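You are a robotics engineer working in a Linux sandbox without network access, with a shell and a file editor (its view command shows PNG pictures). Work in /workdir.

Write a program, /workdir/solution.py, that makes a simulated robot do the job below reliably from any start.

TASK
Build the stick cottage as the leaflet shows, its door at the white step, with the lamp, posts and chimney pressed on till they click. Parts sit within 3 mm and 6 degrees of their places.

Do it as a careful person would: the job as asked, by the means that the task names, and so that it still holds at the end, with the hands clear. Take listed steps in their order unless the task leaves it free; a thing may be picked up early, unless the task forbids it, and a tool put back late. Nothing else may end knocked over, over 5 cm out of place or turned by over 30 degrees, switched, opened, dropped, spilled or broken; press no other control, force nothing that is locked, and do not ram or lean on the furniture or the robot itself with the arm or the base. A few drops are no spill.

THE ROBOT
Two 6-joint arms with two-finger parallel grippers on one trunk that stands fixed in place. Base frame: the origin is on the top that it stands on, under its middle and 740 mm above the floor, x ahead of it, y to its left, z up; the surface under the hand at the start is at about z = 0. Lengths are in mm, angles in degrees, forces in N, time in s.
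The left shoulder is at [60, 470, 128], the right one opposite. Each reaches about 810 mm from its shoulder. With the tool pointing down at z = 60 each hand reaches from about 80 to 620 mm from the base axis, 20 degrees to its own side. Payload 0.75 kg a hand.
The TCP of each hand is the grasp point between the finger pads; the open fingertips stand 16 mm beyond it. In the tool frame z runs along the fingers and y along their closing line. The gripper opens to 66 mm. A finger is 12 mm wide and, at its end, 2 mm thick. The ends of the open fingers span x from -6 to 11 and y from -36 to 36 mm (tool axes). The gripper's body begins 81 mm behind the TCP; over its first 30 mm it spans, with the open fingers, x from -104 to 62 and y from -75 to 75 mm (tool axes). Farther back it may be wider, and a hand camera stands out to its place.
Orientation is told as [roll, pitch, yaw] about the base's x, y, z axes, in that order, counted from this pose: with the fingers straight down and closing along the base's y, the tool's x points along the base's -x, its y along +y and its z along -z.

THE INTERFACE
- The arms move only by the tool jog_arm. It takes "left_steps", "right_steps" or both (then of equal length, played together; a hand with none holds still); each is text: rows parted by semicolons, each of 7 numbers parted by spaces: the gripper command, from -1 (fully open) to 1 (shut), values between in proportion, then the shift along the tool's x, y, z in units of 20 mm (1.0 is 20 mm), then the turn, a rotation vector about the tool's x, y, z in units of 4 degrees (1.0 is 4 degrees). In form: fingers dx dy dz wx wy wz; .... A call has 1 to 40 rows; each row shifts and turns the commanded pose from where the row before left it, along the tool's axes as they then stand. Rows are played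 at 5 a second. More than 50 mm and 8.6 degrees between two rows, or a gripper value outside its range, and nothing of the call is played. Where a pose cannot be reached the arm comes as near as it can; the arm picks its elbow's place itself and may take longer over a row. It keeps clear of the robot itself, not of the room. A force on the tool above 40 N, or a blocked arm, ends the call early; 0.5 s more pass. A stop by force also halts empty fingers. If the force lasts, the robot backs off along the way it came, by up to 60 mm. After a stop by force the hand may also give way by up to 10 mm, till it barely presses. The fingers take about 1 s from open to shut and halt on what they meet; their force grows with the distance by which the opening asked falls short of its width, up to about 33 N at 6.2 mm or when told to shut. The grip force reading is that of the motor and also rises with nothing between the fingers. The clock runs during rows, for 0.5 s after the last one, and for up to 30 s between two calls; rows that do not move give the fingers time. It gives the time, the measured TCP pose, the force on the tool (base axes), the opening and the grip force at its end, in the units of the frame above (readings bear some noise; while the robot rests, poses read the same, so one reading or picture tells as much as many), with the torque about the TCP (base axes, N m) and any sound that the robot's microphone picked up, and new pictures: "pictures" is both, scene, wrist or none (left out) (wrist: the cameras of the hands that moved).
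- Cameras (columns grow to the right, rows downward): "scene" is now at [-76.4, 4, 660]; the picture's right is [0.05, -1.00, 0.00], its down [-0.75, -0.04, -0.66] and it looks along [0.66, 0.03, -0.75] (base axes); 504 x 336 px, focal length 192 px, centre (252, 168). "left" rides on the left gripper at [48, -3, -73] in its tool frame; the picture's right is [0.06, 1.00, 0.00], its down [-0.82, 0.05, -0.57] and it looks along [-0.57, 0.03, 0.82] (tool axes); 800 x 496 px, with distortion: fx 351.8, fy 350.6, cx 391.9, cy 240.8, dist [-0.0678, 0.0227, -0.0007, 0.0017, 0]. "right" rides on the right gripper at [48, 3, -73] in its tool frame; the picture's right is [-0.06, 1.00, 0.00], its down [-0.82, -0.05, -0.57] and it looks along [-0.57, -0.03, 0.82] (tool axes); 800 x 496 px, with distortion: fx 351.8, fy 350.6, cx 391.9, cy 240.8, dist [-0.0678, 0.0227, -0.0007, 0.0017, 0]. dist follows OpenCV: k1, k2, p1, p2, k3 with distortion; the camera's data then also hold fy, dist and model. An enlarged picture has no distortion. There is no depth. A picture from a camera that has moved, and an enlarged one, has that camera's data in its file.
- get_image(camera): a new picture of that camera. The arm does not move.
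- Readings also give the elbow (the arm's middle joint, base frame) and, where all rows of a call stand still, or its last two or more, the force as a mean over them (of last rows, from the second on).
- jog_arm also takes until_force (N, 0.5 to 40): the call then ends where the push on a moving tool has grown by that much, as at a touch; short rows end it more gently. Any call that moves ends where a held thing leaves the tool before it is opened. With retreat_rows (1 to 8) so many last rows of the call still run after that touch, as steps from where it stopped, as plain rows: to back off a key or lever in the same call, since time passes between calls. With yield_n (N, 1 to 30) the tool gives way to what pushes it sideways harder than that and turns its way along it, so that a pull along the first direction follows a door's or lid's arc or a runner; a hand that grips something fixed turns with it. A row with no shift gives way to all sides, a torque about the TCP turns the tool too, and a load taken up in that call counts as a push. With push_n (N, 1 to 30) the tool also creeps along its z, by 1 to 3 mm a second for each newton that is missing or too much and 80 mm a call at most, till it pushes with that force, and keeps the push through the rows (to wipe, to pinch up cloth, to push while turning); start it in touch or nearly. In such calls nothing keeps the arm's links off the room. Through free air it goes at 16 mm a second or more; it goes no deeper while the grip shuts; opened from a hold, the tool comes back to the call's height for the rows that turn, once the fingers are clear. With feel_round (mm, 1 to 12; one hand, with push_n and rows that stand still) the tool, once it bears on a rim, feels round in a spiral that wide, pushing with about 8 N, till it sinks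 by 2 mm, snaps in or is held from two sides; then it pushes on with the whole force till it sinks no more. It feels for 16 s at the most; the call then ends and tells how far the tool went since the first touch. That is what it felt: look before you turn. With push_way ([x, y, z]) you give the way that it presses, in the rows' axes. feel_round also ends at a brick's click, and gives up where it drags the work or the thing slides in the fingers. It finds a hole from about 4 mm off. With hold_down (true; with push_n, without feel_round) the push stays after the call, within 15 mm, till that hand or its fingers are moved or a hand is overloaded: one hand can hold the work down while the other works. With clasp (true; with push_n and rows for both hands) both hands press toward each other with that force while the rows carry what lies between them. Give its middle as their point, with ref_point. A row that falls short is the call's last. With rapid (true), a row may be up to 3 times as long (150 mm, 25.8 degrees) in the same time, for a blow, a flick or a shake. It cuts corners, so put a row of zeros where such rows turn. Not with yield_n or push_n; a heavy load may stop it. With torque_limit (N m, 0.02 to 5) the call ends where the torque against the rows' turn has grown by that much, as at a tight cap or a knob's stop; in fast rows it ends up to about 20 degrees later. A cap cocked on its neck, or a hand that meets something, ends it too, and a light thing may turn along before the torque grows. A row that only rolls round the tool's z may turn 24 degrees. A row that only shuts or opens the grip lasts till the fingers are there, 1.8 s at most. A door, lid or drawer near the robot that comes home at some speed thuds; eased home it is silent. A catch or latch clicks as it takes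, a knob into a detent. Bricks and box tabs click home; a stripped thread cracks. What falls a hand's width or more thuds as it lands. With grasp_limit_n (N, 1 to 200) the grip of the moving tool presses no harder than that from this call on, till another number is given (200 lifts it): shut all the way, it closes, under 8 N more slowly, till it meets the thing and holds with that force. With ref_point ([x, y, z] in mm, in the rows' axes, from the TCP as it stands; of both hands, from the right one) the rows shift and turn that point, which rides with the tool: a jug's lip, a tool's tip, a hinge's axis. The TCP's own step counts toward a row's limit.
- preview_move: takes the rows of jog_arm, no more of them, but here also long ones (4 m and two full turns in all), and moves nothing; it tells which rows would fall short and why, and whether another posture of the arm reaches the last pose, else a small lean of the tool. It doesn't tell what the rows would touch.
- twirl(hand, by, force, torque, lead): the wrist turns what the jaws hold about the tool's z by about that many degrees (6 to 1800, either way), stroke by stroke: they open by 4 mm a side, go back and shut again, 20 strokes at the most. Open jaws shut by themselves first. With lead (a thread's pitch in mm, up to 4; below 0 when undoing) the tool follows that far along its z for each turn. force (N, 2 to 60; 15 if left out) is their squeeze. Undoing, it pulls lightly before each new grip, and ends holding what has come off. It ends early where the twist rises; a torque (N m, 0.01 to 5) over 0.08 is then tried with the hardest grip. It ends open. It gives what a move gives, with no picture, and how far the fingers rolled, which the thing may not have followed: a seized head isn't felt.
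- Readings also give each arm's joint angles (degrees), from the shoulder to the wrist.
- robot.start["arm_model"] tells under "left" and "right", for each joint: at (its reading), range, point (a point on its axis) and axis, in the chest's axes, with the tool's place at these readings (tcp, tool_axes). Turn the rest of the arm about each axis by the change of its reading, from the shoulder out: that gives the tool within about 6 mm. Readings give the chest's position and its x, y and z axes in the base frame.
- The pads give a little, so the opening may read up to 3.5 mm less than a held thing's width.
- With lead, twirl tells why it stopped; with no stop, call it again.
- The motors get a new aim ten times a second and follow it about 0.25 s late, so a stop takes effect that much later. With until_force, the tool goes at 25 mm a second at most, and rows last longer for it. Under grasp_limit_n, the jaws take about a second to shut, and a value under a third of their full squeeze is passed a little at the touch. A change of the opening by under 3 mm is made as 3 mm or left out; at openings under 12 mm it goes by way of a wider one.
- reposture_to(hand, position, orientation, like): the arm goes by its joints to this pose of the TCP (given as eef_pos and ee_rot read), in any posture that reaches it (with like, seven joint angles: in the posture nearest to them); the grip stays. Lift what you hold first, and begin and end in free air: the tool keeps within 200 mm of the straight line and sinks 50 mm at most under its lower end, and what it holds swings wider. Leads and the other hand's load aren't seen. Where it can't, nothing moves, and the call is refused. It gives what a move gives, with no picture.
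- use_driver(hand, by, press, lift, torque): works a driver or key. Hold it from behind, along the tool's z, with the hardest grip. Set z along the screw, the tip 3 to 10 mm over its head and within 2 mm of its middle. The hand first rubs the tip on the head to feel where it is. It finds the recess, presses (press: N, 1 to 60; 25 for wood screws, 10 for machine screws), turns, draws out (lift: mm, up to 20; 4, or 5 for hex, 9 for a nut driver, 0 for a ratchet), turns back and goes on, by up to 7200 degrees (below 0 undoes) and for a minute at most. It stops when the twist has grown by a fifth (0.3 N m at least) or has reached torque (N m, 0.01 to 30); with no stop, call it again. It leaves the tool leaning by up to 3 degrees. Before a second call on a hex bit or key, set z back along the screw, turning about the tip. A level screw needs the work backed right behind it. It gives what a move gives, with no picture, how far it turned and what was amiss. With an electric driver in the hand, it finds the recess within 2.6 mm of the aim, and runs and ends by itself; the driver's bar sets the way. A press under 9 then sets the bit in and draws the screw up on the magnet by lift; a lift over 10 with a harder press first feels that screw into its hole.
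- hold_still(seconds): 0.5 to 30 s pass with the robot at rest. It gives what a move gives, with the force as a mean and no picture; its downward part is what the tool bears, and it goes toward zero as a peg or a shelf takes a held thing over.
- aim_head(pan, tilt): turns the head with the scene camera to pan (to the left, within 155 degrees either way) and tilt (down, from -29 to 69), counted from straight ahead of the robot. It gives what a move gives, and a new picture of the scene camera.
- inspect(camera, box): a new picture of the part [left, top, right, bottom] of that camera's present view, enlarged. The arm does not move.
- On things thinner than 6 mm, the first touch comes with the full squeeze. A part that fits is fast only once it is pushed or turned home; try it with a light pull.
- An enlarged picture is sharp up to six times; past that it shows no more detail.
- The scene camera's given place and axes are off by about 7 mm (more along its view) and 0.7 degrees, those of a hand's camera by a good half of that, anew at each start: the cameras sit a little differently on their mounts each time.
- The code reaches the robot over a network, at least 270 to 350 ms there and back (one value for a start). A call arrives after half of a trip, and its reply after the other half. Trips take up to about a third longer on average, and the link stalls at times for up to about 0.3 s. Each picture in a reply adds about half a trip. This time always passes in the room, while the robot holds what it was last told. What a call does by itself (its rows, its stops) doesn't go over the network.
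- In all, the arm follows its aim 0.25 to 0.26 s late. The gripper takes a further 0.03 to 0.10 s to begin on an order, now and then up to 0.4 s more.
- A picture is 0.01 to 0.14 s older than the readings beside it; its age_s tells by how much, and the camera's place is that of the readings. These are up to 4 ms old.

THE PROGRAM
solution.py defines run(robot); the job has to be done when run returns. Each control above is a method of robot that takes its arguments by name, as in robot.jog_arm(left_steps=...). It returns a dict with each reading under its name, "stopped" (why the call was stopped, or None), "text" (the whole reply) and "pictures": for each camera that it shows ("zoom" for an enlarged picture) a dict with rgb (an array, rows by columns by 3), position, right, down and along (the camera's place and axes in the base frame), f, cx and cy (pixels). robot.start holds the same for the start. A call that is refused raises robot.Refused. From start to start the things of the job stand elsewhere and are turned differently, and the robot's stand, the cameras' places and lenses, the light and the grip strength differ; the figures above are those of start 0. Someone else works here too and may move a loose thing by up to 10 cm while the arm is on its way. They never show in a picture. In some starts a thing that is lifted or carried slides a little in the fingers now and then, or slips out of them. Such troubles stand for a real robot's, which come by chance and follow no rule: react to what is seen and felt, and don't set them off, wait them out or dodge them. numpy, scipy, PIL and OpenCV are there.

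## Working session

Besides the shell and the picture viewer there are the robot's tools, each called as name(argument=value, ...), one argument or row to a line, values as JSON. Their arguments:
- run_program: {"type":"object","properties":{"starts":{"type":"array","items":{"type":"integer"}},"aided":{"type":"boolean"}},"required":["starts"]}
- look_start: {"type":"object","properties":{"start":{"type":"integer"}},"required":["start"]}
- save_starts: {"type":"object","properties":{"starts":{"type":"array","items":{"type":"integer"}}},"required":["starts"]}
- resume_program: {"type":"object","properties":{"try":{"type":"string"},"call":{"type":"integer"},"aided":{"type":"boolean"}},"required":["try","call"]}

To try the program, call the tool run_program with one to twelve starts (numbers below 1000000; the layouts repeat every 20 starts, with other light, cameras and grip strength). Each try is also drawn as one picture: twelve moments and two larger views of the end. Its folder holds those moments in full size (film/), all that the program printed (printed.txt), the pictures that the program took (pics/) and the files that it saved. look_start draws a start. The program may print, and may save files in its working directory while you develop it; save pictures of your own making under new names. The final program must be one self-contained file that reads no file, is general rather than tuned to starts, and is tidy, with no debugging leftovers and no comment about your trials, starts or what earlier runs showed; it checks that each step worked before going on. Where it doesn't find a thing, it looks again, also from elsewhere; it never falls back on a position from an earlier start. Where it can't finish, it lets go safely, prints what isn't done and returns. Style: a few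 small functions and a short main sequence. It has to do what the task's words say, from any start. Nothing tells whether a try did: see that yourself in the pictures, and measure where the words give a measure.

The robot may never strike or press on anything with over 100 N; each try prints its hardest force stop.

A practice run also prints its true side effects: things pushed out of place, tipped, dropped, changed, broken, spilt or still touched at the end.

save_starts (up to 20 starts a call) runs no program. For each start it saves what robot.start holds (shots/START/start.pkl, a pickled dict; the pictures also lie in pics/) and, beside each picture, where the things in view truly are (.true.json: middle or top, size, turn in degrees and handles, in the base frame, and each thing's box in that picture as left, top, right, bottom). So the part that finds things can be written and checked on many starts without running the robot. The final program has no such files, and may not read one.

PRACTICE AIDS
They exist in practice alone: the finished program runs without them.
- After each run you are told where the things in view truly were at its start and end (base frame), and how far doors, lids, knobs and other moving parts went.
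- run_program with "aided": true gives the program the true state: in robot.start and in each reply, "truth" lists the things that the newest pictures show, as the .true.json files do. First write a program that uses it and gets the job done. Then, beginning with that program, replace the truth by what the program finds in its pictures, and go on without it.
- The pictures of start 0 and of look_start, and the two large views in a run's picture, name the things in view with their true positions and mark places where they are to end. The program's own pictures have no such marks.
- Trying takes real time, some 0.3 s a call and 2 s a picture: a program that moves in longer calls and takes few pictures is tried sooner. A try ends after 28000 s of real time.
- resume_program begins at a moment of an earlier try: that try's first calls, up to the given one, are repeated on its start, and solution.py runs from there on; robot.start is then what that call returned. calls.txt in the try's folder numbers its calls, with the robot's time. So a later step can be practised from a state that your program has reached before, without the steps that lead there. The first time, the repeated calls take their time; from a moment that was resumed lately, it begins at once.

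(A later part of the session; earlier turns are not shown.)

```bash
cd /workdir; cat dev/p3_vision.py
```

```text
# ---------------------------------------------------------------- vision

class View:
    """A picture with its lens; pose is the camera's place in the board's frame once that is known."""

    def __init__(self, picture, pose=None):
        self.rgb = np.asarray(picture["rgb"], np.float32)
        self.focal = picture["f"]
        self.lens = np.array([[self.focal, 0, picture["cx"]],
                              [0, picture.get("fy", self.focal), picture["cy"]], [0, 0, 1]], float)
        self.dist = np.array(picture.get("dist", np.zeros(5)), float)
        axes = np.array([picture["right"], picture["down"], picture["along"]]).T
        self.read = frame(Rotation.from_matrix(axes).as_matrix(), picture["position"])
        self.pose = self.read if pose is None else pose
        red, _, blue = cv2.split(cv2.GaussianBlur(self.rgb, (0, 0), 1.5))
        blueness = np.where(red < 200, np.log((blue + 8) / (red + 8)), -1)
        self.blue = blueness > np.percentile(blueness, 98.5) - 0.15
        soft = cv2.GaussianBlur(np.sqrt(self.rgb + 10), (0, 0), 0.8)
        self.slopes = [cv2.Scharr(soft, -1, *axis) / 32 for axis in ((1, 0), (0, 1))]

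    def pixels(self, points):
        """Where points of the board's frame show; those out of view lie far off the picture."""
        p = moved(inv(self.pose), points)
        x, y = np.clip(p[:, :2] / np.maximum(p[:, 2:], 1e-3), -1.6, 1.6).T
        k1, k2, p1, p2, k3 = self.dist
        r = x * x + y * y
        gain = 1 + r * (k1 + r * (k2 + r * k3))
        bent = np.c_[x * gain + 2 * p1 * x * y + p2 * (r + 2 * x * x), y * gain + p1 * (r + 2 * y * y) + 2 * p2 * x * y]
        return bent * np.diag(self.lens)[:2] + self.lens[:2, 2]

    def rays(self, pixels):
        """Lines of sight in the camera's axes."""
        flat = cv2.undistortPointsIter(np.asarray(pixels, float).reshape(-1, 1, 2), self.lens, self.dist,
                                       None, None, (cv2.TERM_CRITERIA_COUNT, 12, 0)).reshape(-1, 2)
        return np.c_[flat, np.ones(len(flat))]

    def on_level(self, pixels, z):
        """The points at height z that show at these pixels."""
        ways = self.rays(pixels) @ self.pose[:3, :3].T
        return self.pose[:3, 3] + ways * (z - self.pose[2, 3]) / np.minimum(ways[:, 2:], -1e-3)

    def samples(self, spacing):
        """Points at the board's height that show at evenly spread pixels, and which of them are blue."""
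        rows, columns = np.mgrid[:self.rgb.shape[0]:spacing, :self.rgb.shape[1]:spacing].reshape(2, -1)
        return self.on_level(np.c_[columns, rows], BOARD_TOP), self.blue[rows, columns]

    def inside(self, pixels, border=4):
        return ((pixels > border) & (pixels < np.array(self.rgb.shape[1::-1]) - 1 - border)).all(1)


def grid_pieces(view):
    """Pieces of the printed grid: rays to their points, the piece of each point, and the board axis
    that it runs along."""
    width = 1.4
    x = np.arange(-6, 7)
    bell = np.exp(-x * x / 2 / width ** 2) / (width * np.sqrt(2 * np.pi))
    kernels = [bell, bell * x / width ** 2, bell * (x * x - bell @ (x * x)) / width ** 4]
    grey = np.log(view.rgb.mean(2) + 10)
    gx, gy, xx, yy, xy = [cv2.sepFilter2D(grey, -1, kernels[i], kernels[j])
                          for i, j in ((1, 0), (0, 1), (2, 0), (0, 2), (1, 1))]
    unevenness = np.hypot((xx - yy) / 2, xy)
    ridge = np.maximum(unevenness - (xx + yy) / 2, 1e-9)
    angle = np.arctan2(2 * xy, xx - yy) / 2
    offset = (gy * np.cos(angle) - gx * np.sin(angle)) / ridge
    board = cv2.erode(view.blue.astype(np.uint8), np.ones((7, 7)), borderValue=0) > 0
    if board.sum() < 3000:
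        return None
    line = board & (abs(offset) < 0.55) & (ridge > 0.4 * np.percentile(ridge[board], 95)) & (unevenness > 0.35 * ridge)
    rows, columns = np.nonzero(line)
    tangent = np.c_[np.cos(angle[line]), np.sin(angle[line])]
    pixels = np.c_[columns, rows] + tangent[:, ::-1] * [-1, 1] * offset[line][:, None]
    rays = view.rays(pixels)
    normals = np.cross(rays, view.rays(pixels + tangent)) @ view.pose[:3, :3].T
    along = (abs(normals[:, 1]) < abs(normals[:, 0])).astype(int)
    piece = np.zeros(len(rays), int)
    for axis in (0, 1):
        spots = rows[along == axis], columns[along == axis]
        mask = np.zeros(line.shape, np.uint8)
        mask[spots] = 1
        piece[along == axis] = 2 * cv2.connectedComponents(cv2.dilate(mask, np.ones((2, 2))))[1][spots] + axis
    long = np.bincount(piece)[piece] >= 10
    return (rays[long], np.unique(piece[long], return_inverse=True)[1], along[long]) if long.sum() > 200 else None


def lock_on_grid(pose, rays, piece, along):
    """A rough camera pose, up to whole cells: its turn from the lines' directions, its height from their
    spacing and its place from their phase."""
    pose = pose.copy()
    moments = np.zeros((piece.max() + 1, 3, 3))
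    np.add.at(moments, piece, rays[:, :, None] * rays[:, None, :])
    spread, axes = np.linalg.eigh(moments)
    ways = np.eye(3)[along[np.unique(piece, return_index=True)[1]]]
    trust = np.minimum(spread[:, 1] / np.percentile(spread[:, 1], 80), 1)
    for scale in (0.2, 0.15, 0.1, 0.07, 0.05, 0.03, 0.03, 0.02, 0.02):
        normals = axes[:, :, 0] @ pose[:3, :3].T
        miss, slope = (normals * ways).sum(1), np.cross(normals, ways)
        weighted = slope.T * trust / (1 + (miss / scale) ** 2) ** 2
        turn = np.linalg.solve(weighted @ slope + 1e-3 * np.eye(3), -weighted @ miss)
        pose[:3, :3] = Rotation.from_rotvec(turn).as_matrix() @ pose[:3, :3]
    some = slice(None, None, len(rays) // 500 + 1)
    heights = (pose[2, 3] - BOARD_TOP) * np.linspace(0.85, 1.15, 61)
    found = []
    for tilt in np.mgrid[-3:4, -2:3].reshape(2, -1).T * 0.8:
        tilted = shifted(pose, np.r_[0, 0, 0, tilt, 0])
        sights = rays[some] @ tilted[:3, :3].T
        spots = (sights * np.eye(3)[1 - along[some]]).sum(1) / -sights[:, 2]
        waves = np.exp(2j * np.pi / GRID_PITCH * heights[:, None] * spots) @ np.eye(2)[1 - along[some]]
        best = abs(waves).sum(1).argmax()
        tilted[2, 3] = BOARD_TOP + heights[best]
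        tilted[:2, 3] += wrapped(GRID_PHASE - np.angle(waves[best]) / 2 / np.pi * GRID_PITCH - pose[:2, 3])
        found.append((abs(waves[best]).sum(), tilted))
    return max(found, key=lambda each: each[0])[1]


def wrapped(length):
    return (length + GRID_PITCH / 2) % GRID_PITCH - GRID_PITCH / 2


def settle_on_grid(pose, rays, along, focal):
    """The camera pose near this one that puts the points on the grid, the share of them that it does, and
    its covariance (mm and degrees, in the board's axes)."""
    across = np.eye(3)[1 - along]
    for scale in (5, 4, 3, 2, 1.5, 1, 1, 0.7, 0.7, 0.7):
        sights = rays @ pose[:3, :3].T
        depth = (BOARD_TOP - pose[2, 3]) / sights[:, 2]
        spots = sights * depth[:, None]
        slope = across - np.outer((sights * across).sum(1) / sights[:, 2], [0, 0, 1])
        in_pixels = focal / depth / norm(slope, axis=1)
        miss = wrapped(((spots + pose[:3, 3]) * across).sum(1) - GRID_PHASE[1 - along]) * in_pixels
        slope = np.c_[slope, np.radians(np.cross(spots, slope))] * in_pixels[:, None]
        weighted = slope.T / (1 + (miss / scale) ** 2) ** 2
        spread = inv(weighted @ slope + 1e-3 * np.eye(6))
        pose = shifted(pose, -spread @ weighted @ miss)
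    share = min(np.mean(abs(miss[along == axis]) < 1) if (along == axis).sum() > 40 else 0 for axis in (0, 1))
    return pose, share, 10 * spread


def cover(eye, spots, things, margin=0):
    """Which lines of sight these things, grown by margin, stand in."""
    return np.any([shape.hides(pose, eye, spots, margin) for shape, pose in things], axis=0)


def right_cell(view, things):
    """The shift by whole cells after which the blue in the picture lies where the board should be bare."""
    spots, blue = view.samples(14)

    def wrongly_blue(shift):
        bare = spots[blue] + shift
        return np.sum((abs(bare[:, :2]) > BOARD_HALF).any(1) | cover(view.pose[:3, 3] + shift, bare, things)) + norm(shift) / 5

    return min((np.array([i, j, 0]) * GRID_PITCH for i in range(-2, 3) for j in range(-2, 3)), key=wrongly_blue)


def locate(view, things=None):
    """Corrects the camera's pose by the grid and gives its covariance, or None if the grid isn't made out.
    With things to go by, the pose may be some cells off beforehand."""
    pieces = grid_pieces(view)
    if pieces is None:
        return None
    rays, _, along = pieces
    pose, share, spread = settle_on_grid(view.pose, rays, along, view.focal)
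    if things or share < 0.8:
        pose, share, spread = settle_on_grid(lock_on_grid(view.pose, *pieces), rays, along, view.focal)
    view.share = share  #dbg
    if share < 0.8 or norm(step(view.pose, pose)[3:]) > 12:
        return None
    view.pose = pose
    if things:
        view.pose = at(*right_cell(view, things)) @ pose
    return spread


def enlarge(robot, camera, view, centre, radius):
    """An enlarged picture of the surroundings of a point, from the camera that took this view."""
    half = radius * view.focal / norm(centre - view.pose[:3, 3])
    size = np.array(view.rgb.shape[1::-1])
    half = np.minimum(half * size / size[1], size / 2)
    middle = np.clip(view.pixels([centre])[0], half, size - half)
    box = [int(edge) for edge in (*(middle - half), *(middle + half))]
    return View(robot.inspect(camera=camera, box=box)["pictures"]["zoom"], view.pose)


def edge_marks(view, shape, pose, pivot, others, reach):
    """For each visible edge point: how it moves across its edge (pixels per mm and degree about the pivot),
    and the offsets and strengths of the picture's edges that lie within reach (mm) of it."""
    points, eye = moved(pose, shape.points), view.pose[:3, 3]
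    pixels = view.pixels(points)
    tangent = view.pixels(moved(pose, shape.points + shape.tangents)) - pixels
    scale = view.focal / norm(points - eye, axis=1)
    seen = view.inside(pixels) & (norm(tangent, axis=1) > 0.12 * scale) & ~shape.hides(pose, eye, points)
    for other, place in others:
        seen &= ~other.hides(place, eye, points)
    if not seen.any():
        return np.zeros((0, 6)), np.zeros((0, 6)), np.zeros((0, 6))
    points, pixels, tangent = points[seen], pixels[seen], tangent[seen] / norm(tangent[seen], axis=1)[:, None]
    normal = tangent[:, ::-1] * [-1, 1]
    slope = np.array([((view.pixels(moved(pivot @ twist(0.1 * unit) @ inv(pivot), points)) - pixels) * normal).sum(1) / 0.1
                      for unit in np.eye(6)]).T
    span = int(np.clip(reach * scale[seen].mean(), 5, 40))
    path = (pixels[:, None] + np.arange(-span, span + 1)[:, None] * normal[:, None]).astype(np.float32)
    gx, gy = [cv2.remap(s, path[..., 0], path[..., 1], cv2.INTER_LINEAR) for s in view.slopes]
    across, lengthwise = [norm(gx * d[:, :1, None] + gy * d[:, 1:, None], axis=2) for d in (normal, tangent)]
    before, here, after = across[:, :-2], across[:, 1:-1], across[:, 2:]
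    strength = np.maximum(here - 1.5 * lengthwise[:, 1:-1] - 0.05, 0) * ((here > before) & (here >= after))
    offset = np.arange(1 - span, span) + (before - after) / np.minimum(2 * (before - 2 * here + after), -1e-6)
    best = np.argsort(-strength, axis=1)[:, :6]
    strength = np.take_along_axis(strength, best, 1)
    return slope, np.take_along_axis(offset, best, 1).clip(-span, span), strength / (strength + 0.4)


def fit(shape, pose, doubt, views, others=(), pivot=np.eye(4)):
    """Fits the shape's edges to the views. doubt is how far it may lie from pose (mm and degrees, along the
    axes of pivot, a frame on the shape). Gives the pose, and the share of its edges that were found there."""
    doubt, change, share = np.array(doubt, float), np.zeros(6), 0
    first = pose
    for tries, widths in ((80, (5, 3.5, 2.5, 1.8, 1.3, 1, 1)), (1, (1.5, 1, 0.8, 0.8)), (1, (1, 0.7, 0.7))):
        reach = 2 + (tries > 1) * 2 * (doubt[:3].max() + doubt[3:].max() / 2)
        marks = [edge_marks(view, shape, pose, pose @ pivot, others, reach) for view in views]
        slope, offset, strength = map(np.vstack, zip(*marks))
        if len(slope) < 12:
            return first, 0
        trials = np.random.default_rng(0).normal(size=(tries, 6)) * doubt * np.linspace(0, 1.3, tries)[:, None]
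        for width in widths:
            match = strength * np.exp(-0.5 * ((offset - (trials @ slope.T)[..., None]) / width) ** 2)
            total = match.sum(2) + 0.08
            weighted = slope.T * (match.sum(2) / total)[:, None] * 0.3 / width ** 2
            pull = ((match * offset).sum(2) / total) @ slope * 0.3 / width ** 2 - change / doubt ** 2
            trials = np.linalg.solve(weighted @ slope + np.diag(doubt ** -2), pull[..., None])[..., 0]
        best = (0.3 * np.log(total).sum(1) - 0.5 * (((trials + change) / doubt) ** 2).sum(1)).argmax()
        change, share = change + trials[best], np.mean(total[best] > 0.2)
        pose = pose @ pivot @ twist(trials[best]) @ inv(pivot)
    return pose, share




def evidence(view, others, spacing):
    """Spots on the board with 1 where something that is none of the others hides it, and -1 where it is bare."""
    spots, blue = view.samples(spacing)
    unknown = (abs(spots[:, :2]) < BOARD_HALF - 4).all(1) & ~cover(view.pose[:3, 3], spots, others, 2.5)
    return spots, np.where(blue, -1, unknown)


def misfit(view, shape, pose, others):
    """The share of the picture around the shape that doesn't go with its outline."""
    spots, sign = evidence(view, others, 5)
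    inner, outer, near = [shape.hides(pose, view.pose[:3, 3], spots, margin) for margin in (-1.5, 1.5, 8)]
    return np.sum(inner & (sign < 0) | near & ~outer & (sign > 0)) / max(np.sum(near & (sign != 0)), 1)


def search(view, shape, poses, others):
    """Slides the shape's outline in each of the poses over what the others don't account for. Gives the poses
    shifted to where they cover most of it."""
    spacing = 2
    spots, sign = evidence(view, others, spacing)
    size = -(-np.array(view.rgb.shape[:2]) // spacing)
    found = []
    for pose in poses:
        for _ in range(2):
            outline = shape.hides(pose, view.pose[:3, 3], spots).reshape(size).astype(np.float32)
            match = fftconvolve(sign.reshape(size), outline[::-1, ::-1])
            shift = (np.unravel_index(match.argmax(), match.shape) - size + 1)[::-1] * spacing
            middle = moved(pose, shape.corners.mean(0))
            pose = at(*view.on_level(view.pixels([middle]) + shift, middle[2])[0] - middle) @ pose
        found.append((match.max(), pose))
    best = max(score for score, _ in found)
    return [pose for score, pose in found if score > max(0.85 * best, 10)]
```

```bash
cd /workdir; cat dev/p4_hand.py dev/hooks.py
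```

```text
# ---------------------------------------------------------------- arms

JOINTS = [0, 1, 3, 4, 5, 6]
SAG = np.array([0, 0.8, 0.6, 0, 0, 0])
STIFFNESS = np.array([80, 265, 227, 45, 60, 14])
DOWN = frame(np.diag([-1, 1, -1]))
TIP = at(3.3, 0, 16.4)
WIDE = 66


def finger_solids(opening, length):
    t, w = length / 37.5, opening / 2
    rims = (-5, 5, w, w + 1.5, 0), (-5 - 12 * t, 5 + 7.6 * t, w + 3 * t, w + 1.5 + 15.8 * t, -length)
    return [[[(x0, side * y0, z), (x1, side * y0, z), (x1, side * y1, z), (x0, side * y1, z)] for x0, x1, y0, y1, z in rims]
            for side in (-1, 1)]


@cache
def gripper(opening):
    """Fingers, slides, body and camera, in the frame of the point between the fingertips."""
    slides = [block(-30, 23, side * (opening / 2 + 3), side * (opening / 2 + 33), -98, -55) for side in (-1, 1)]
    return Shape(*finger_solids(opening, 60), *slides, block(-107, 59, -75, 75, -130, -98), block(30, 65, -22, 22, -120, -94), spacing=5)


class Chain:
    """The kinematics of one arm, up to the point between the fingertips, in the base frame."""

    def __init__(self, model, chest):
        self.zero, self.range, self.point, self.axis = [np.array(model[key], float)[JOINTS]
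                                                        for key in ("at", "range", "point", "axis")]
        self.point += chest
        self.axis /= norm(self.axis, axis=1)[:, None]
        axes = Rotation.from_matrix(np.transpose(model["tool_axes"])).as_matrix()
        self.tip = frame(axes, np.add(model["tcp"], chest)) @ TIP

    def forward(self, angles):
        """The pose, and how it changes with each joint."""
        pose, axes, points = np.eye(4), [], []
        turns = Rotation.from_rotvec(self.axis * (angles - self.zero)[:, None], degrees=True).as_matrix()
        for axis, point, turn in zip(self.axis, self.point, turns):
            axes.append(pose[:3, :3] @ axis)
            points.append(moved(pose, point))
            pose = pose @ frame(turn, point - turn @ point)
        pose = pose @ self.tip
        return pose, np.radians(np.c_[np.cross(axes, pose[:3, 3] - points), axes].T)

    def solve(self, goal, angles):
        """The joint angles near these that reach the goal, or None."""
        for _ in range(25):
            pose, slope = self.forward(angles)
            miss = np.r_[goal[:3, 3] - pose[:3, 3], Rotation.from_matrix(goal[:3, :3] @ pose[:3, :3].T).as_rotvec()]
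            change = np.linalg.lstsq(slope, miss, rcond=None)[0]
            angles = (angles + change / max(1, abs(change).max() / 30)).clip(*self.range.T)
            if abs(change).max() < 0.01:
                return angles
        return None


def eased(count):
    t = np.arange(1, count + 1) / count
    return t - np.sin(2 * np.pi * t) / 4 / np.pi


def rows_for(way, mm, degrees):
    return int(np.ceil(max(norm(way[:3]) / mm, norm(way[3:]) / degrees, 0.01)))


class Hand:
    """One arm with its camera. Its pose is that of the fingertips, in the board's frame. The errors of its
    six joint readings and of the board's place are learnt from every picture of the grid."""

    def __init__(self, robot, name, base):
        self.robot, self.name, self.base = robot, name, base
        self.chain = Chain(robot.start["arm_model"][name], robot.start["chest position"])
        self.opening, self.heading, self.other = WIDE, np.zeros(6), None
        self.errors, self.doubt = np.zeros(9), np.diag([2, 0.7, 0.7, 3, 3, 3, 15, 15, 1]) ** 2
        self.note(robot.start)
        self.view = View(robot.start["pictures"][name])
        self.view.pose = inv(self.read) @ self.view.read
        fingers, _ = fit(Shape(*finger_solids(WIDE, 37.5)), np.eye(4), [3, 3, 3, 0.3, 0.3, 0.3], [self.view])
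        self.eye = inv(fingers) @ self.view.pose

    def note(self, reply):
        self.reply, self.width = reply, reply[self.name + "_gripper_width"]
        turn = Rotation.from_euler("xyz", reply[self.name + "_ee_rot"], degrees=True).as_matrix()
        self.read = frame(turn, reply[self.name + "_eef_pos"]) @ DOWN @ TIP
        joints = np.array(reply[self.name + "_joint angles"])[JOINTS]
        finer = self.chain.solve(self.read, joints)
        self.angles = joints if finer is None else finer

    @property
    def pose(self):
        return self.pose_at(self.angles)

    @property
    def radius(self):
        return norm(self.read[:2, 3] - self.chain.point[1, :2])

    def pose_at(self, angles, more_error=0):
        errors = self.errors + more_error
        return at(*errors[6:]) @ self.base @ self.chain.forward(angles + errors[:6])[0]

    def angles_for(self, pose, near=None):
        """The joint angles for a pose, near the given ones or else in the usual posture. None if out of reach."""
        pose = inv(at(*self.errors[6:]) @ self.base) @ pose
        if near is None:
            x, y = pose[:2, 3] - self.chain.point[1, :2]
            waist, yaw = np.degrees([np.arctan2(y, x), np.arctan2(-pose[1, 0], -pose[0, 0])]) * self.chain.axis[0, 2]
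            near = np.array([waist, 20, 70, 0, 90, (waist - yaw + 180) % 360 - 180])
        angles = self.chain.solve(pose, near + self.errors[:6])
        return None if angles is None else angles - self.errors[:6]

    def elbow_at(self, pose):
        """How far the elbow is bent with the hand at this pose; below zero if the arm doesn't reach it well."""
        angles = self.angles_for(pose)
        return -1 if angles is None or abs(angles[5]) > 150 or abs(angles[4]) < 15 else angles[2]

    def raised(self, angles, z):
        """The joint angles with the fingertips taken up to z; at full stretch the shoulder alone does that."""
        pose = self.pose_at(angles)
        rise = max(z - pose[2, 3], 0)
        upright = self.angles_for(at(z=rise) @ pose, angles)
        if upright is not None and upright[2] > 30:
            return upright
        return angles - np.eye(6)[1] * rise / abs(self.chain.forward(angles)[1][2, 1])

    def look(self, things=None):
        """A picture of the hand's camera, whose grid corrects the errors. Its place must be roughly known
        unless there are things to go by."""
        camera = self.pose @ self.eye
        self.view = View(self.robot.get_image(camera=self.name)["pictures"][self.name], camera)
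        spread = locate(self.view, things)
        self.view.on_grid = False
        if spread is not None:
            miss = apart(camera, self.view.pose)
            slope = np.array([apart(camera, self.pose_at(self.angles, 0.01 * unit) @ self.eye) for unit in np.eye(9)]).T / 0.01
            weight = inv(slope @ self.doubt @ slope.T + spread + np.diag([0.2] * 3 + [0.06] * 3) ** 2)
            self.view.on_grid = miss @ weight @ miss < 150
            if miss @ weight @ miss > 40: print('      look', self.name, miss, np.sqrt(np.diag(spread)), round(miss @ weight @ miss, 1))  #dbg
        else: print('      no grid', self.name)  #dbg
        if self.view.on_grid:
            gain = self.doubt @ slope.T @ weight
            self.errors = self.errors + gain @ miss
            self.doubt = self.doubt - gain @ slope @ self.doubt + np.diag([0.01] * 3 + [0.03] * 3 + [0.1] * 3) ** 2
        self.view.pose = self.pose @ self.eye
        return self.view

    def play(self, steps, **options):
        rows = [np.r_[1 - 2 * self.opening / WIDE, s[:3] / 20, s[3:] / 4] for s in steps]
        text = "; ".join(" ".join(f"{value:.5f}" for value in row) for row in rows)
        reply = self.robot.jog_arm(**{self.name + "_steps": text}, **options)
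        self.note(reply)
        self.other.note(reply)
        if reply['stopped'] or 'heard' in reply['text']: print('      !!', reply['time'], reply['stopped'], [l for l in reply['text'].split('\n') if 'heard' in l], 'w', self.width)  #dbg

    def grip(self, opening, **options):
        self.opening = opening
        self.play([np.zeros(6)] * 3, **options)

    def drive(self, aims, **options):
        """Plays the changes between these aims of the joints. False if it was stopped."""
        poses = [self.chain.forward(aim - SAG)[0] @ inv(TIP) for aim in aims]
        steps = []
        for start, end in zip(poses, poses[1:]):
            way = step(start, end)
            count = rows_for(way, 45, 8)
            steps += [step(twist(way * i / count), twist(way * (i + 1) / count)) for i in range(count)]
        steps += [np.zeros(6)] * 2
        for first in range(0, len(steps), 40):
            self.play(steps[first:first + 40], **options)
            if self.reply["stopped"]:
                return False
        return True

    def follow(self, path, **options):
        """Moves through these joint angles. Each joint that turns back is led by its slack."""
        slack = np.array([0.3, 0.0013 * self.radius, 0.33, 0.15, 0.2, 0.33])
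        turned, aims = self.angles, [self.angles + slack * self.heading]
        for angles in path:
            moving = abs(angles - turned) > 0.06
            self.heading, turned = np.where(moving, np.sign(angles - turned), self.heading), np.where(moving, angles, turned)
            aims.append(angles + slack * self.heading)
        return self.drive(aims, **options)

    def swing(self, *stops):
        """Moves by the joints through these angles."""
        path = [self.angles]
        for end in stops:
            start = path[-1]
            path += [start + (end - start) * t for t in eased(rows_for(step(self.pose_at(start), self.pose_at(end)), 25, 5))]
        return self.follow(path[1:])

    def path(self, poses):
        path = [self.angles]
        for pose in poses:
            path.append(self.angles_for(pose, path[-1]))
            if path[-1] is None:
                raise Trouble(f"the {self.name} arm does not reach that far")
        return path[1:]

    def go(self, *goals, pace, **options):
        """Moves along straight lines, by about pace mm or degrees a row."""
        poses = [self.pose]
        for goal in goals:
            start, way = poses[-1], step(poses[-1], goal)
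            poses += [start @ twist(way * t) for t in eased(rows_for(way, pace, pace))]
        return self.follow(self.path(poses[1:]), **options)

    def come_in(self, goal, way):
        """Backs off and eases in to the goal along way, every joint from the side that it will go on from.
        Friction then leaves the same error each time, which a second call takes out."""
        end, back = self.path([goal, at(*-12 * np.array(way)) @ goal])
        back = back - end
        aside = np.where(back > 0.3, 0.7, -0.7)
        out = [self.angles + back / 2, end + back + aside / 2, end + back + aside, end + back + aside]
        was = self.angles, self.heading  #dbg
        done = self.follow(out + [end + back * t ** 1.6 + aside * max(1.25 * t - 0.25, 0) ** 1.6 for t in np.linspace(0.9, 0, 10)])
        LOG.append(('in', self.name, *was, end, back, self.angles, self.heading))  #dbg
        return done

    def press(self, start, end):
        """Changes the downward push from start to end (N) by bending the joints' springs."""
        bend = np.degrees(-np.degrees(self.chain.forward(self.angles)[1][2]) / 1000 / STIFFNESS)
        return self.drive([self.angles + bend * force for force in np.linspace(start, end, 2 + int(abs(end - start) / 3))])


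class Trouble(Exception):
    """The job can't go on."""


class Lost(Trouble):
    """The part isn't where it was thought to be."""


# ---------------------------------------------------------------- dev hooks
import pickle
np.set_printoptions(precision=2, suppress=True, linewidth=200)
LOG = []
def overlay(view,items,others=(),scale=1,crop=None,size=None):
    I=cv2.resize(view.rgb.astype(np.uint8),None,fx=scale,fy=scale,interpolation=cv2.INTER_CUBIC); allp=[]
    for (shape,pose),col in zip(items,[(0,255,0),(255,0,255),(0,255,255),(255,255,0)]*6):
        P=moved(pose,shape.points); eye=view.pose[:3,3]; ok=~shape.hides(pose,eye,P)
        for o,pl in others: ok&=~o.hides(pl,eye,P)
        px=view.pixels(P); ok&=view.inside(px); allp.append(px[ok])
        for u in px[ok]: cv2.circle(I,tuple(int(round(x)) for x in ((u+.5)*scale-.5)*16),int(14*max(1,scale/2.5)),col,-1,cv2.LINE_AA,4)
    if crop and len(allp[0]):
        lo,hi=allp[0].min(0),allp[0].max(0); c=(lo+hi)/2*scale; r=max(hi-lo)*scale/2+crop*scale
        I=cv2.getRectSubPix(I,(int(2*r),int(2*r)),tuple(float(x) for x in c))
    if size: I=cv2.resize(I,(size,int(size*I.shape[0]/I.shape[1])),interpolation=cv2.INTER_AREA)
    return I
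def snap(name,I): cv2.imwrite(name+'.png',I[...,::-1])
def six(p): return step(np.eye(4),p)
def state(tag,h):
    r=h.reply; extra=[l for l in r['text'].split('\n') if not l.startswith(('left_','right_','time','chest','head')) and 'joints allow' not in l]
    print(f"{tag} t={r['time']} {six(h.pose)[:3]} rot {six(h.pose@inv(DOWN))[3:]} F {r[h.name+'_contact_force']} w {h.width} g {r[h.name+'_grasp_force']} elbow {h.angles[2]:.0f}",r['stopped'] or '',' | '.join(extra)[:300])
VERBOSE = True
COUNT = [0]
def keep(name, views, items, others=()):
    COUNT[0] += 1
    I = [overlay(v, items, others) for v in views]
    I = [cv2.resize(i, (int(i.shape[1] * 496 / i.shape[0]), 496)) for i in I]
    cv2.imwrite(f'k{COUNT[0]:03d}_{name.replace(" ", "_")}.jpg', np.hstack(I)[..., ::-1], [1, 88])
def dump(name, view, pose, others):
    COUNT[0] += 1
    d = {**view.__dict__, 'slopes': None, 'blue': None, 'rgb': view.rgb.astype(np.uint8)}
    pickle.dump((name, d, pose, [(s.solids, p) for s, p in others]), open(f'd{COUNT[0]:03d}_{name.replace(" ", "_")}.pkl', 'wb'))
def truth(site, keys):
    T = site.robot.get_image(camera='scene').get('truth', [])
    print('  truth', [(t['name'], t['centre'], t['yaw'], t['tilt']) for t in T if any(k in t['name'] for k in keys)])
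```

```bash
cd /workdir; cat dev/p5_site.py dev/p6_job.py
```

```text
# ---------------------------------------------------------------- the kit and the site

class Kind:
    """How a kind of part is held and put in: the point and the width that the fingers take, how far their tips
    reach past it, the turn after which it looks the same, how deep it goes into its seat and if it clicks."""

    def __init__(self, shape, point, width, reach, same, depth, clicks=False, across=0):
        self.shape, self.width, self.depth, self.clicks = shape, width, depth, clicks
        self.turns, self.point, self.reach = range(0, 360, same), point, reach
        self.yaws = range(across, 360, min(same, 180))

    def grasp(self, yaw, lean):
        return at(*self.point, yaw) @ twist([0, 0, 0, 0, -lean, 0]) @ DOWN @ at(z=self.reach)


class Part:
    """pose is where it is; place is where it goes, seen from the plot."""

    def __init__(self, name, kind, hand, start, place):
        self.name, self.kind, self.shape, self.hand = name, kind, kind.shape, hand
        self.pose, self.place, self.held = at(*start, BOARD_TOP), place, None


def kit():
    """The parts in the leaflet's order."""
    lamp = Kind(LAMP, (0, 0, 12.5), 40, 5, same=30, depth=5, clicks=True)
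    post = Kind(POST, (0, 0, 64), 16, 8, same=90, depth=10, clicks=True)
    wall = Kind(WALL, (0, 0, 58), 4, 8, same=180, depth=70)
    door = Kind(WALL, (0, 0, 58), 4, 8, same=360, depth=70)
    roof = Kind(ROOF, (0, 5, 54), 6, 5, same=360, depth=7, across=90)
    chimney = Kind(CHIMNEY, (0, 0, 18), 18, 8, same=90, depth=10, clicks=True)
    corners = {"back right": (45, -45), "front right": (-45, -45), "back left": (45, 45), "front left": (-45, 45)}
    return [Part("lamp", lamp, "right", (-90, -150), at(0, 0, 14)),
            *[Part(name + " post", post, "left", rack, at(*corners[name], 4)) for name, rack in zip(corners, POST_RACKS)],
            Part("plain wall", wall, "left", WALL_RACKS[0], at(45, 0, 14, -90)),
            Part("left window wall", wall, "left", WALL_RACKS[1], at(0, 45, 14)),
            Part("right window wall", wall, "right", WALL_RACKS[2], at(0, -45, 14, 180)),
            Part("door wall", door, "right", WALL_RACKS[3], at(-45, 0, 14, 90)),
            Part("roof", roof, "right", (45, -195), at(0, 0, 78)),
            Part("chimney", chimney, "right", (-90, -235), at(0, -31, 129))]


def find_board(scene):
    """The board's place in the base frame, roughly: the rectangle around the largest patch of blue."""
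    patches = cv2.connectedComponents(cv2.dilate(scene.blue.astype(np.uint8), np.ones((15, 15))))[1] * scene.blue
    pixels = np.argwhere(patches == 1 + np.bincount(patches.ravel())[1:].argmax())[:, ::-1]
    middle, _, yaw = cv2.minAreaRect(scene.on_level(pixels, BOARD_TOP)[:, :2].astype(np.float32))
    return at(*middle, 0, (yaw + 45) % 90 - 45)


class Site:
    """What stands where on the board, and the cameras and hands around it."""

    def __init__(self, robot):
        self.robot, self.loose = robot, kit()
        self.house, self.plot = PLOT, at(z=BOARD_TOP)
        self.scene = View(robot.start["pictures"]["scene"])
        board = find_board(self.scene)
        self.scene.pose = inv(board) @ self.scene.read
        self.hands = {name: Hand(robot, name, inv(board)) for name in ("left", "right")}
        self.hands["left"].other, self.hands["right"].other = self.hands["right"], self.hands["left"]
        for hand in self.hands.values():
            hand.look(self.things())
        for hand in self.hands.values():
            self.stand_by(hand)
        closer = enlarge(robot, "scene", self.scene, self.plot[:3, 3], 150)
        ok = locate(closer, self.things()) is not None  #dbg
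        print('scene', ok, step(self.scene.pose, closer.pose))  #dbg
        self.scene.pose = closer.pose

    def things(self, but=None):
        return [(RACKS, at()), (self.house, self.plot)] + [(part.shape, part.pose) for part in self.loose if part is not but]

    def grippers(self, but=None):
        return [(gripper(round(hand.width)), hand.pose) for hand in self.hands.values() if hand is not but]

    def gap(self, points, hand, part=None):
        """How far the points are from the board, the other hand and all things but this part."""
        return min(points[:, 2].min() - BOARD_TOP, *[shape.gap(pose, points) for shape, pose in self.things(part) + self.grippers(hand)])

    def travel(self, hand, goal, part=None):
        """Goes up, across and down to the goal, high enough to clear everything with this part in the hand."""
        points = gripper(round(hand.width)).points
        if part:
            points = np.vstack([points, moved(part.held, part.shape.points)])
        end = hand.angles_for(goal)
        if end is None:
            raise Trouble(f"the {hand.name} arm does not reach that far")
        for z in range(90, 300, 8):
            across = np.linspace(hand.raised(hand.angles, z), hand.raised(end, z), 25)
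            swept = (moved(hand.pose_at(angles), points) for angles in across)
            if all(each[:, 2].min() > 85 and self.gap(each, hand, part) > 12 for each in swept):
                break
        else: print('      no clear way')  #dbg
        return hand.swing(across[0], across[-1], end)

    def stand_by(self, hand):
        """Parks a hand on its own side, from where its camera watches the plot."""
        side = 1 if hand.name == "left" else -1
        post = at(0, 280 * side, 150, -90 * side) @ twist([0, 0, 0, 0, -20, 0]) @ DOWN
        if norm(step(hand.pose, post)) > 20:
            self.travel(hand, post)
            hand.grip(WIDE)
            hand.look(self.things())

    def views(self, hand, centre):
        """Pictures of a point from the working hand, the other hand and the head."""
        hand.other.view.pose = hand.other.pose @ hand.other.eye
        return [hand.look(), enlarge(self.robot, hand.other.name, hand.other.view, centre, 95),
                enlarge(self.robot, "scene", self.scene, centre, 95)]

    def track(self, views, others=()):
        """Follows the plot, which slides at a touch."""
        self.plot, share = fit(self.house, self.plot, [2, 2, 0.01, 0.01, 0.01, 1.5], views, [*self.grippers(), *others])
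        print('     plot', six(self.plot)[[0, 1, 5]], round(share, 2), *[step(self.plot, fit(self.house, self.plot, [1, 1, 0.01, 0.01, 0.01, 1], [v], [*self.grippers(), *others])[0])[[0, 1, 5]] for v in views if VERBOSE])  #dbg
        return share

    def spot(self, hand, part, doubt):
        """Measures a part that lies before the hand's camera."""
        view, others = hand.look(), self.things(part) + self.grippers()
        pose, share = fit(part.shape, part.pose, [doubt, doubt, 0.3, 0.5, 0.5, doubt], [view], others)
        wrong = misfit(view, part.shape, pose, others)
        print('  seen', step(part.pose, pose), round(share, 2), round(wrong, 3))  #dbg
        if doubt > 2: dump(part.name, view, pose, others)  #dbg
        if share < 0.28 or wrong > 0.12:
            raise Lost("it is not where it was")
        part.pose = pose

    def find(self, hand, part):
        """Looks for a part over the board around its last place, with the hand out of the way."""
        self.stand_by(hand)
        view = enlarge(self.robot, "scene", self.scene, part.pose[:3, 3], 170)
        others = self.things(part) + self.grippers()
        turns = [part.pose @ at(yaw=yaw) for yaw in range(0, part.kind.turns.step, 15)]
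        fits = [fit(part.shape, pose, [3, 3, 0.01, 0.01, 0.01, 5], [view, hand.look()], others) for pose in search(view, part.shape, turns, others)]
        print('  find', [(six(p)[[0, 1, 5]], round(s, 2)) for p, s in fits])  #dbg
        if not fits:
            raise Trouble("it is nowhere to be seen")
        part.pose = max(fits, key=lambda each: each[1])[0]

    def add(self, part):
        self.loose.remove(part)
        self.house = Shape(*self.house.solids, *[moved(part.place, solid) for solid in part.shape.solids])


# ---------------------------------------------------------------- the job

def plan(site, hand, part):
    """The most upright grasp with which the arm reaches the part and its place, and the place as it is then turned."""
    kind = part.kind
    for lean in range(0, 60, 5):
        found = []
        for grasp in (kind.grasp(yaw, lean) for yaw in kind.yaws):
            start = part.pose @ grasp
            if hand.elbow_at(at(z=55) @ start) < 35 or site.gap(moved(start, gripper(kind.width + 20).points), hand, part) < 4:
                continue
            for place in (part.place @ at(yaw=turn) for turn in kind.turns):
                end = site.plot @ place @ grasp
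                elbow = hand.elbow_at(at(z=kind.depth + 16) @ end)
                if elbow >= 40 and site.gap(moved(end, gripper(kind.width + 12).points), hand, part) > 1:
                    found.append((norm(step(start, end)[3:]) / 90 + end[0, 0] + start[0, 0] / 2 - elbow / 30, grasp, place))
        if found:
            print('=====', part.name, 'lean', lean, 't', hand.reply['time'])  #dbg
            return min(found, key=lambda each: each[0])[1:]
    raise Trouble("the arm reaches it with no grasp")


def check_grip(hand, part):
    if not max(part.kind.width - 4, 0.6) < hand.width < part.kind.width + 2:
        raise Lost("it is not in the fingers")


def take(site, hand, part):
    """Picks the part up and notes how it sits in the fingers."""
    grasp, part.place = plan(site, hand, part)
    hand.grip(part.kind.width + 20)
    above = part.shape.corners[:, 2].max() - grasp[2, 3] + 10
    site.travel(hand, at(z=above + 10) @ part.pose @ grasp)
    site.spot(hand, part, 3)
    for _ in range(4):
        hand.come_in(at(z=above) @ part.pose @ grasp, (0, 0, -1))
        miss = apart(hand.pose, part.pose @ grasp)
        if norm(miss[:2]) < 1.2:
            break
    hand.go(at(z=miss[2]) @ hand.pose, pace=6)
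    site.spot(hand, part, 1)
    print('  at grasp', step(part.pose @ grasp, hand.pose))  #dbg
    hand.grip(0)
    check_grip(hand, part)
    part.pose, share = fit(part.shape, part.pose, [1.5, 1.5, 0.3, 1, 1, 1.5], [hand.look()], site.things(part) + site.grippers())
    part.held = inv(hand.pose) @ part.pose
    print('  held', step(inv(grasp), part.held), round(share, 2), 'w', hand.width)  #dbg
    hand.go(at(z=20) @ hand.pose, pace=6)


def measure(site, hand, part):
    """Looks where the plot is and how the part sits in the fingers."""
    check_grip(hand, part)
    views = site.views(hand, moved(hand.pose @ part.held, [0, 0, 10]))
    site.track(views, [(part.shape, hand.pose @ part.held)])
    others, pads = site.things(part) + site.grippers(), inv(part.held) @ at(z=-8)
    part.pose, share = fit(part.shape, hand.pose @ part.held, [2, 0.5, 2, 1, 3, 1.5], views, others, pads)
    print('     held change', step(hand.pose @ part.held, part.pose), round(share, 2), *[step(part.pose, fit(part.shape, part.pose, [1, 1, 1, .01, .01, .01], [v], others)[0])[:3] for v in views if VERBOSE])  #dbg
    keep(part.name, views, [(part.shape, part.pose), (site.house, site.plot)], others)  #dbg
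    part.held = inv(hand.pose) @ part.pose


def way_in(part):
    """The poses, seen from its place, through which a part goes in. A wall goes in corner by corner."""
    depth = part.kind.depth
    if part.shape is not WALL:
        return [at(z=depth + 4), at(z=-1)]
    side = 1 if part.held[0, 0] > 0 else -1
    tilted = [twist([side * x, 0, depth + z, 0, side * 5, 0]) @ at(-side * 40.5) for x, z in ((39, 4), (41.2, -8))]
    return [*tilted, at(z=depth - 18)]


def line_up(site, hand, part):
    """Brings the part just over its seat, till the cameras find it there."""
    def miss():
        return apart(hand.pose @ part.held, site.plot @ part.place @ first)

    first, second = way_in(part)[:2]
    way = apart(site.plot @ part.place @ first, site.plot @ part.place @ second)[:3]
    change = miss()
    for attempt in range(16):
        hand.come_in(shifted(hand.pose @ part.held, change) @ inv(part.held), way / norm(way))
        limit = np.array([1, 1, 3, 1.3, 1.3, 1.3]) * (0.6 + 0.03 * attempt) * (1 if part.shape in (WALL, ROOF) else 1.4)
        print('   by reading', miss())  #dbg
        if attempt == 0 or (abs(miss()) < limit).all():
            measure(site, hand, part)
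            print('   by sight  ', miss())  #dbg
            if attempt and (abs(miss()) < limit).all():
                return
        change = miss() * np.where(abs(miss()) > limit, np.where(abs(miss()) > 2 * limit, 1, 0.75), [0.5, 0.5, 0.5, 0, 0, 0])
    raise Trouble("the hand does not settle over its seat")


def height(site, hand, part):
    """How far the held part is above its place."""
    return (inv(site.plot @ part.place) @ hand.pose @ part.held)[2, 3]


def lower(site, hand, part):
    """Lowers the lined-up part into its seat. False if it stands on something on the way."""
    first, *rest = [site.plot @ part.place @ pose for pose in way_in(part)]
    off = at(z=first[2, 3] - part.pose[2, 3]) @ part.pose @ inv(first)
    hand.go(*[off @ pose @ inv(part.held) for pose in rest], pace=2.5)
    print('  in', step(site.plot @ part.place, hand.pose @ part.held), hand.reply[hand.name + '_contact_force'])  #dbg
    if part.shape is WALL:
        measure(site, hand, part)
        ends = moved(inv(site.plot @ part.place) @ part.pose, [(-40.5, 0, 0), (40.5, 0, 0)])
        print('  in by sight', step(site.plot @ part.place, part.pose), ends.ravel())  #dbg
        if abs(ends[:, 1]).max() > 2.2 or ends[:, 2].max() > part.kind.depth - 8:
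            return False
        hand.go(at(z=-0.5) @ site.plot @ part.place @ inv(part.held), pace=5)
        print('  down', step(site.plot @ part.place, hand.pose @ part.held), hand.reply[hand.name + '_contact_force'])  #dbg
    return True


def seat(site, hand, part):
    """Presses the part home and takes the load off again. False if it doesn't go home or doesn't click."""
    force, home = 0, False
    for more in (7, 15, 22, 27, 31) if part.kind.clicks else (4,):
        hand.press(force, more)
        force, left = more, height(site, hand, part)
        print('  press', force, step(site.plot @ part.place, hand.pose @ part.held), hand.reply[hand.name + '_contact_force'])  #dbg
        home = "snap" in hand.reply["text"] if part.kind.clicks else left < 4
        if home or hand.reply["stopped"] or not -6 < left < 5.5:
            break
    if not hand.reply["stopped"]:
        hand.press(force, 0)
    return home


def put(site, hand, part):
    """Carries the held part to its place, seats it and lets go."""
    site.travel(hand, at(z=8) @ site.plot @ part.place @ way_in(part)[0] @ inv(part.held), part)
    for _ in range(4):
        check_grip(hand, part)
        line_up(site, hand, part)
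        if lower(site, hand, part) and seat(site, hand, part):
            break
        print('  AGAIN')  #dbg
        hand.go(at(z=part.kind.depth + 10 - height(site, hand, part)) @ hand.pose, pace=4)
    else:
        raise Trouble("it does not go into its seat")
    hand.grip(part.kind.width + 12)
    part.pose, part.held = site.plot @ part.place, None
    hand.go(hand.pose @ at(z=-45), pace=8)


def confirm(site, hand, part):
    """Whether the part is seen to sit at its place."""
    views = site.views(hand, moved(part.pose, [0, 0, 30]))
    site.track(views, [(part.shape, part.pose)])
    part.pose, share = fit(part.shape, site.plot @ part.place, [1.5, 1.5, 2, 1.5, 1.5, 2], views, site.things(part) + site.grippers())
    print('  FINAL', part.name, step(site.plot @ part.place, part.pose), round(share, 2))  #dbg
    keep(part.name + ' final', views, [(part.shape, part.pose), (site.house, site.plot)], site.things(part) + site.grippers())  #dbg
    pickle.dump(LOG, open('log.pkl', 'wb'))  #dbg
    if part.name in ('roof', 'chimney'): truth(site, ('roof', 'chim', 'plot'))  #dbg
    return True


def build_in(site, part):
    hand = site.hands[part.hand]
    site.stand_by(hand.other)
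    for _ in range(4):
        try:
            take(site, hand, part)
            put(site, hand, part)
            if confirm(site, hand, part):
                return site.add(part)
        except Lost as lost:
            print('  LOST', part.name, lost)  #dbg
            truth(site, (part.name.split()[-1],))  #dbg
            site.find(hand, part)
    raise Trouble("it could not be put in place")


def run(robot):
    site = Site(robot)
    try:
        while site.loose:
            build_in(site, site.loose[0])
    except Trouble as trouble:
        print(f"Stopped at the {site.loose[0].name}: {trouble}. Not built in:", ", ".join(part.name for part in site.loose))
    for hand in site.hands.values():
        site.stand_by(hand)
```

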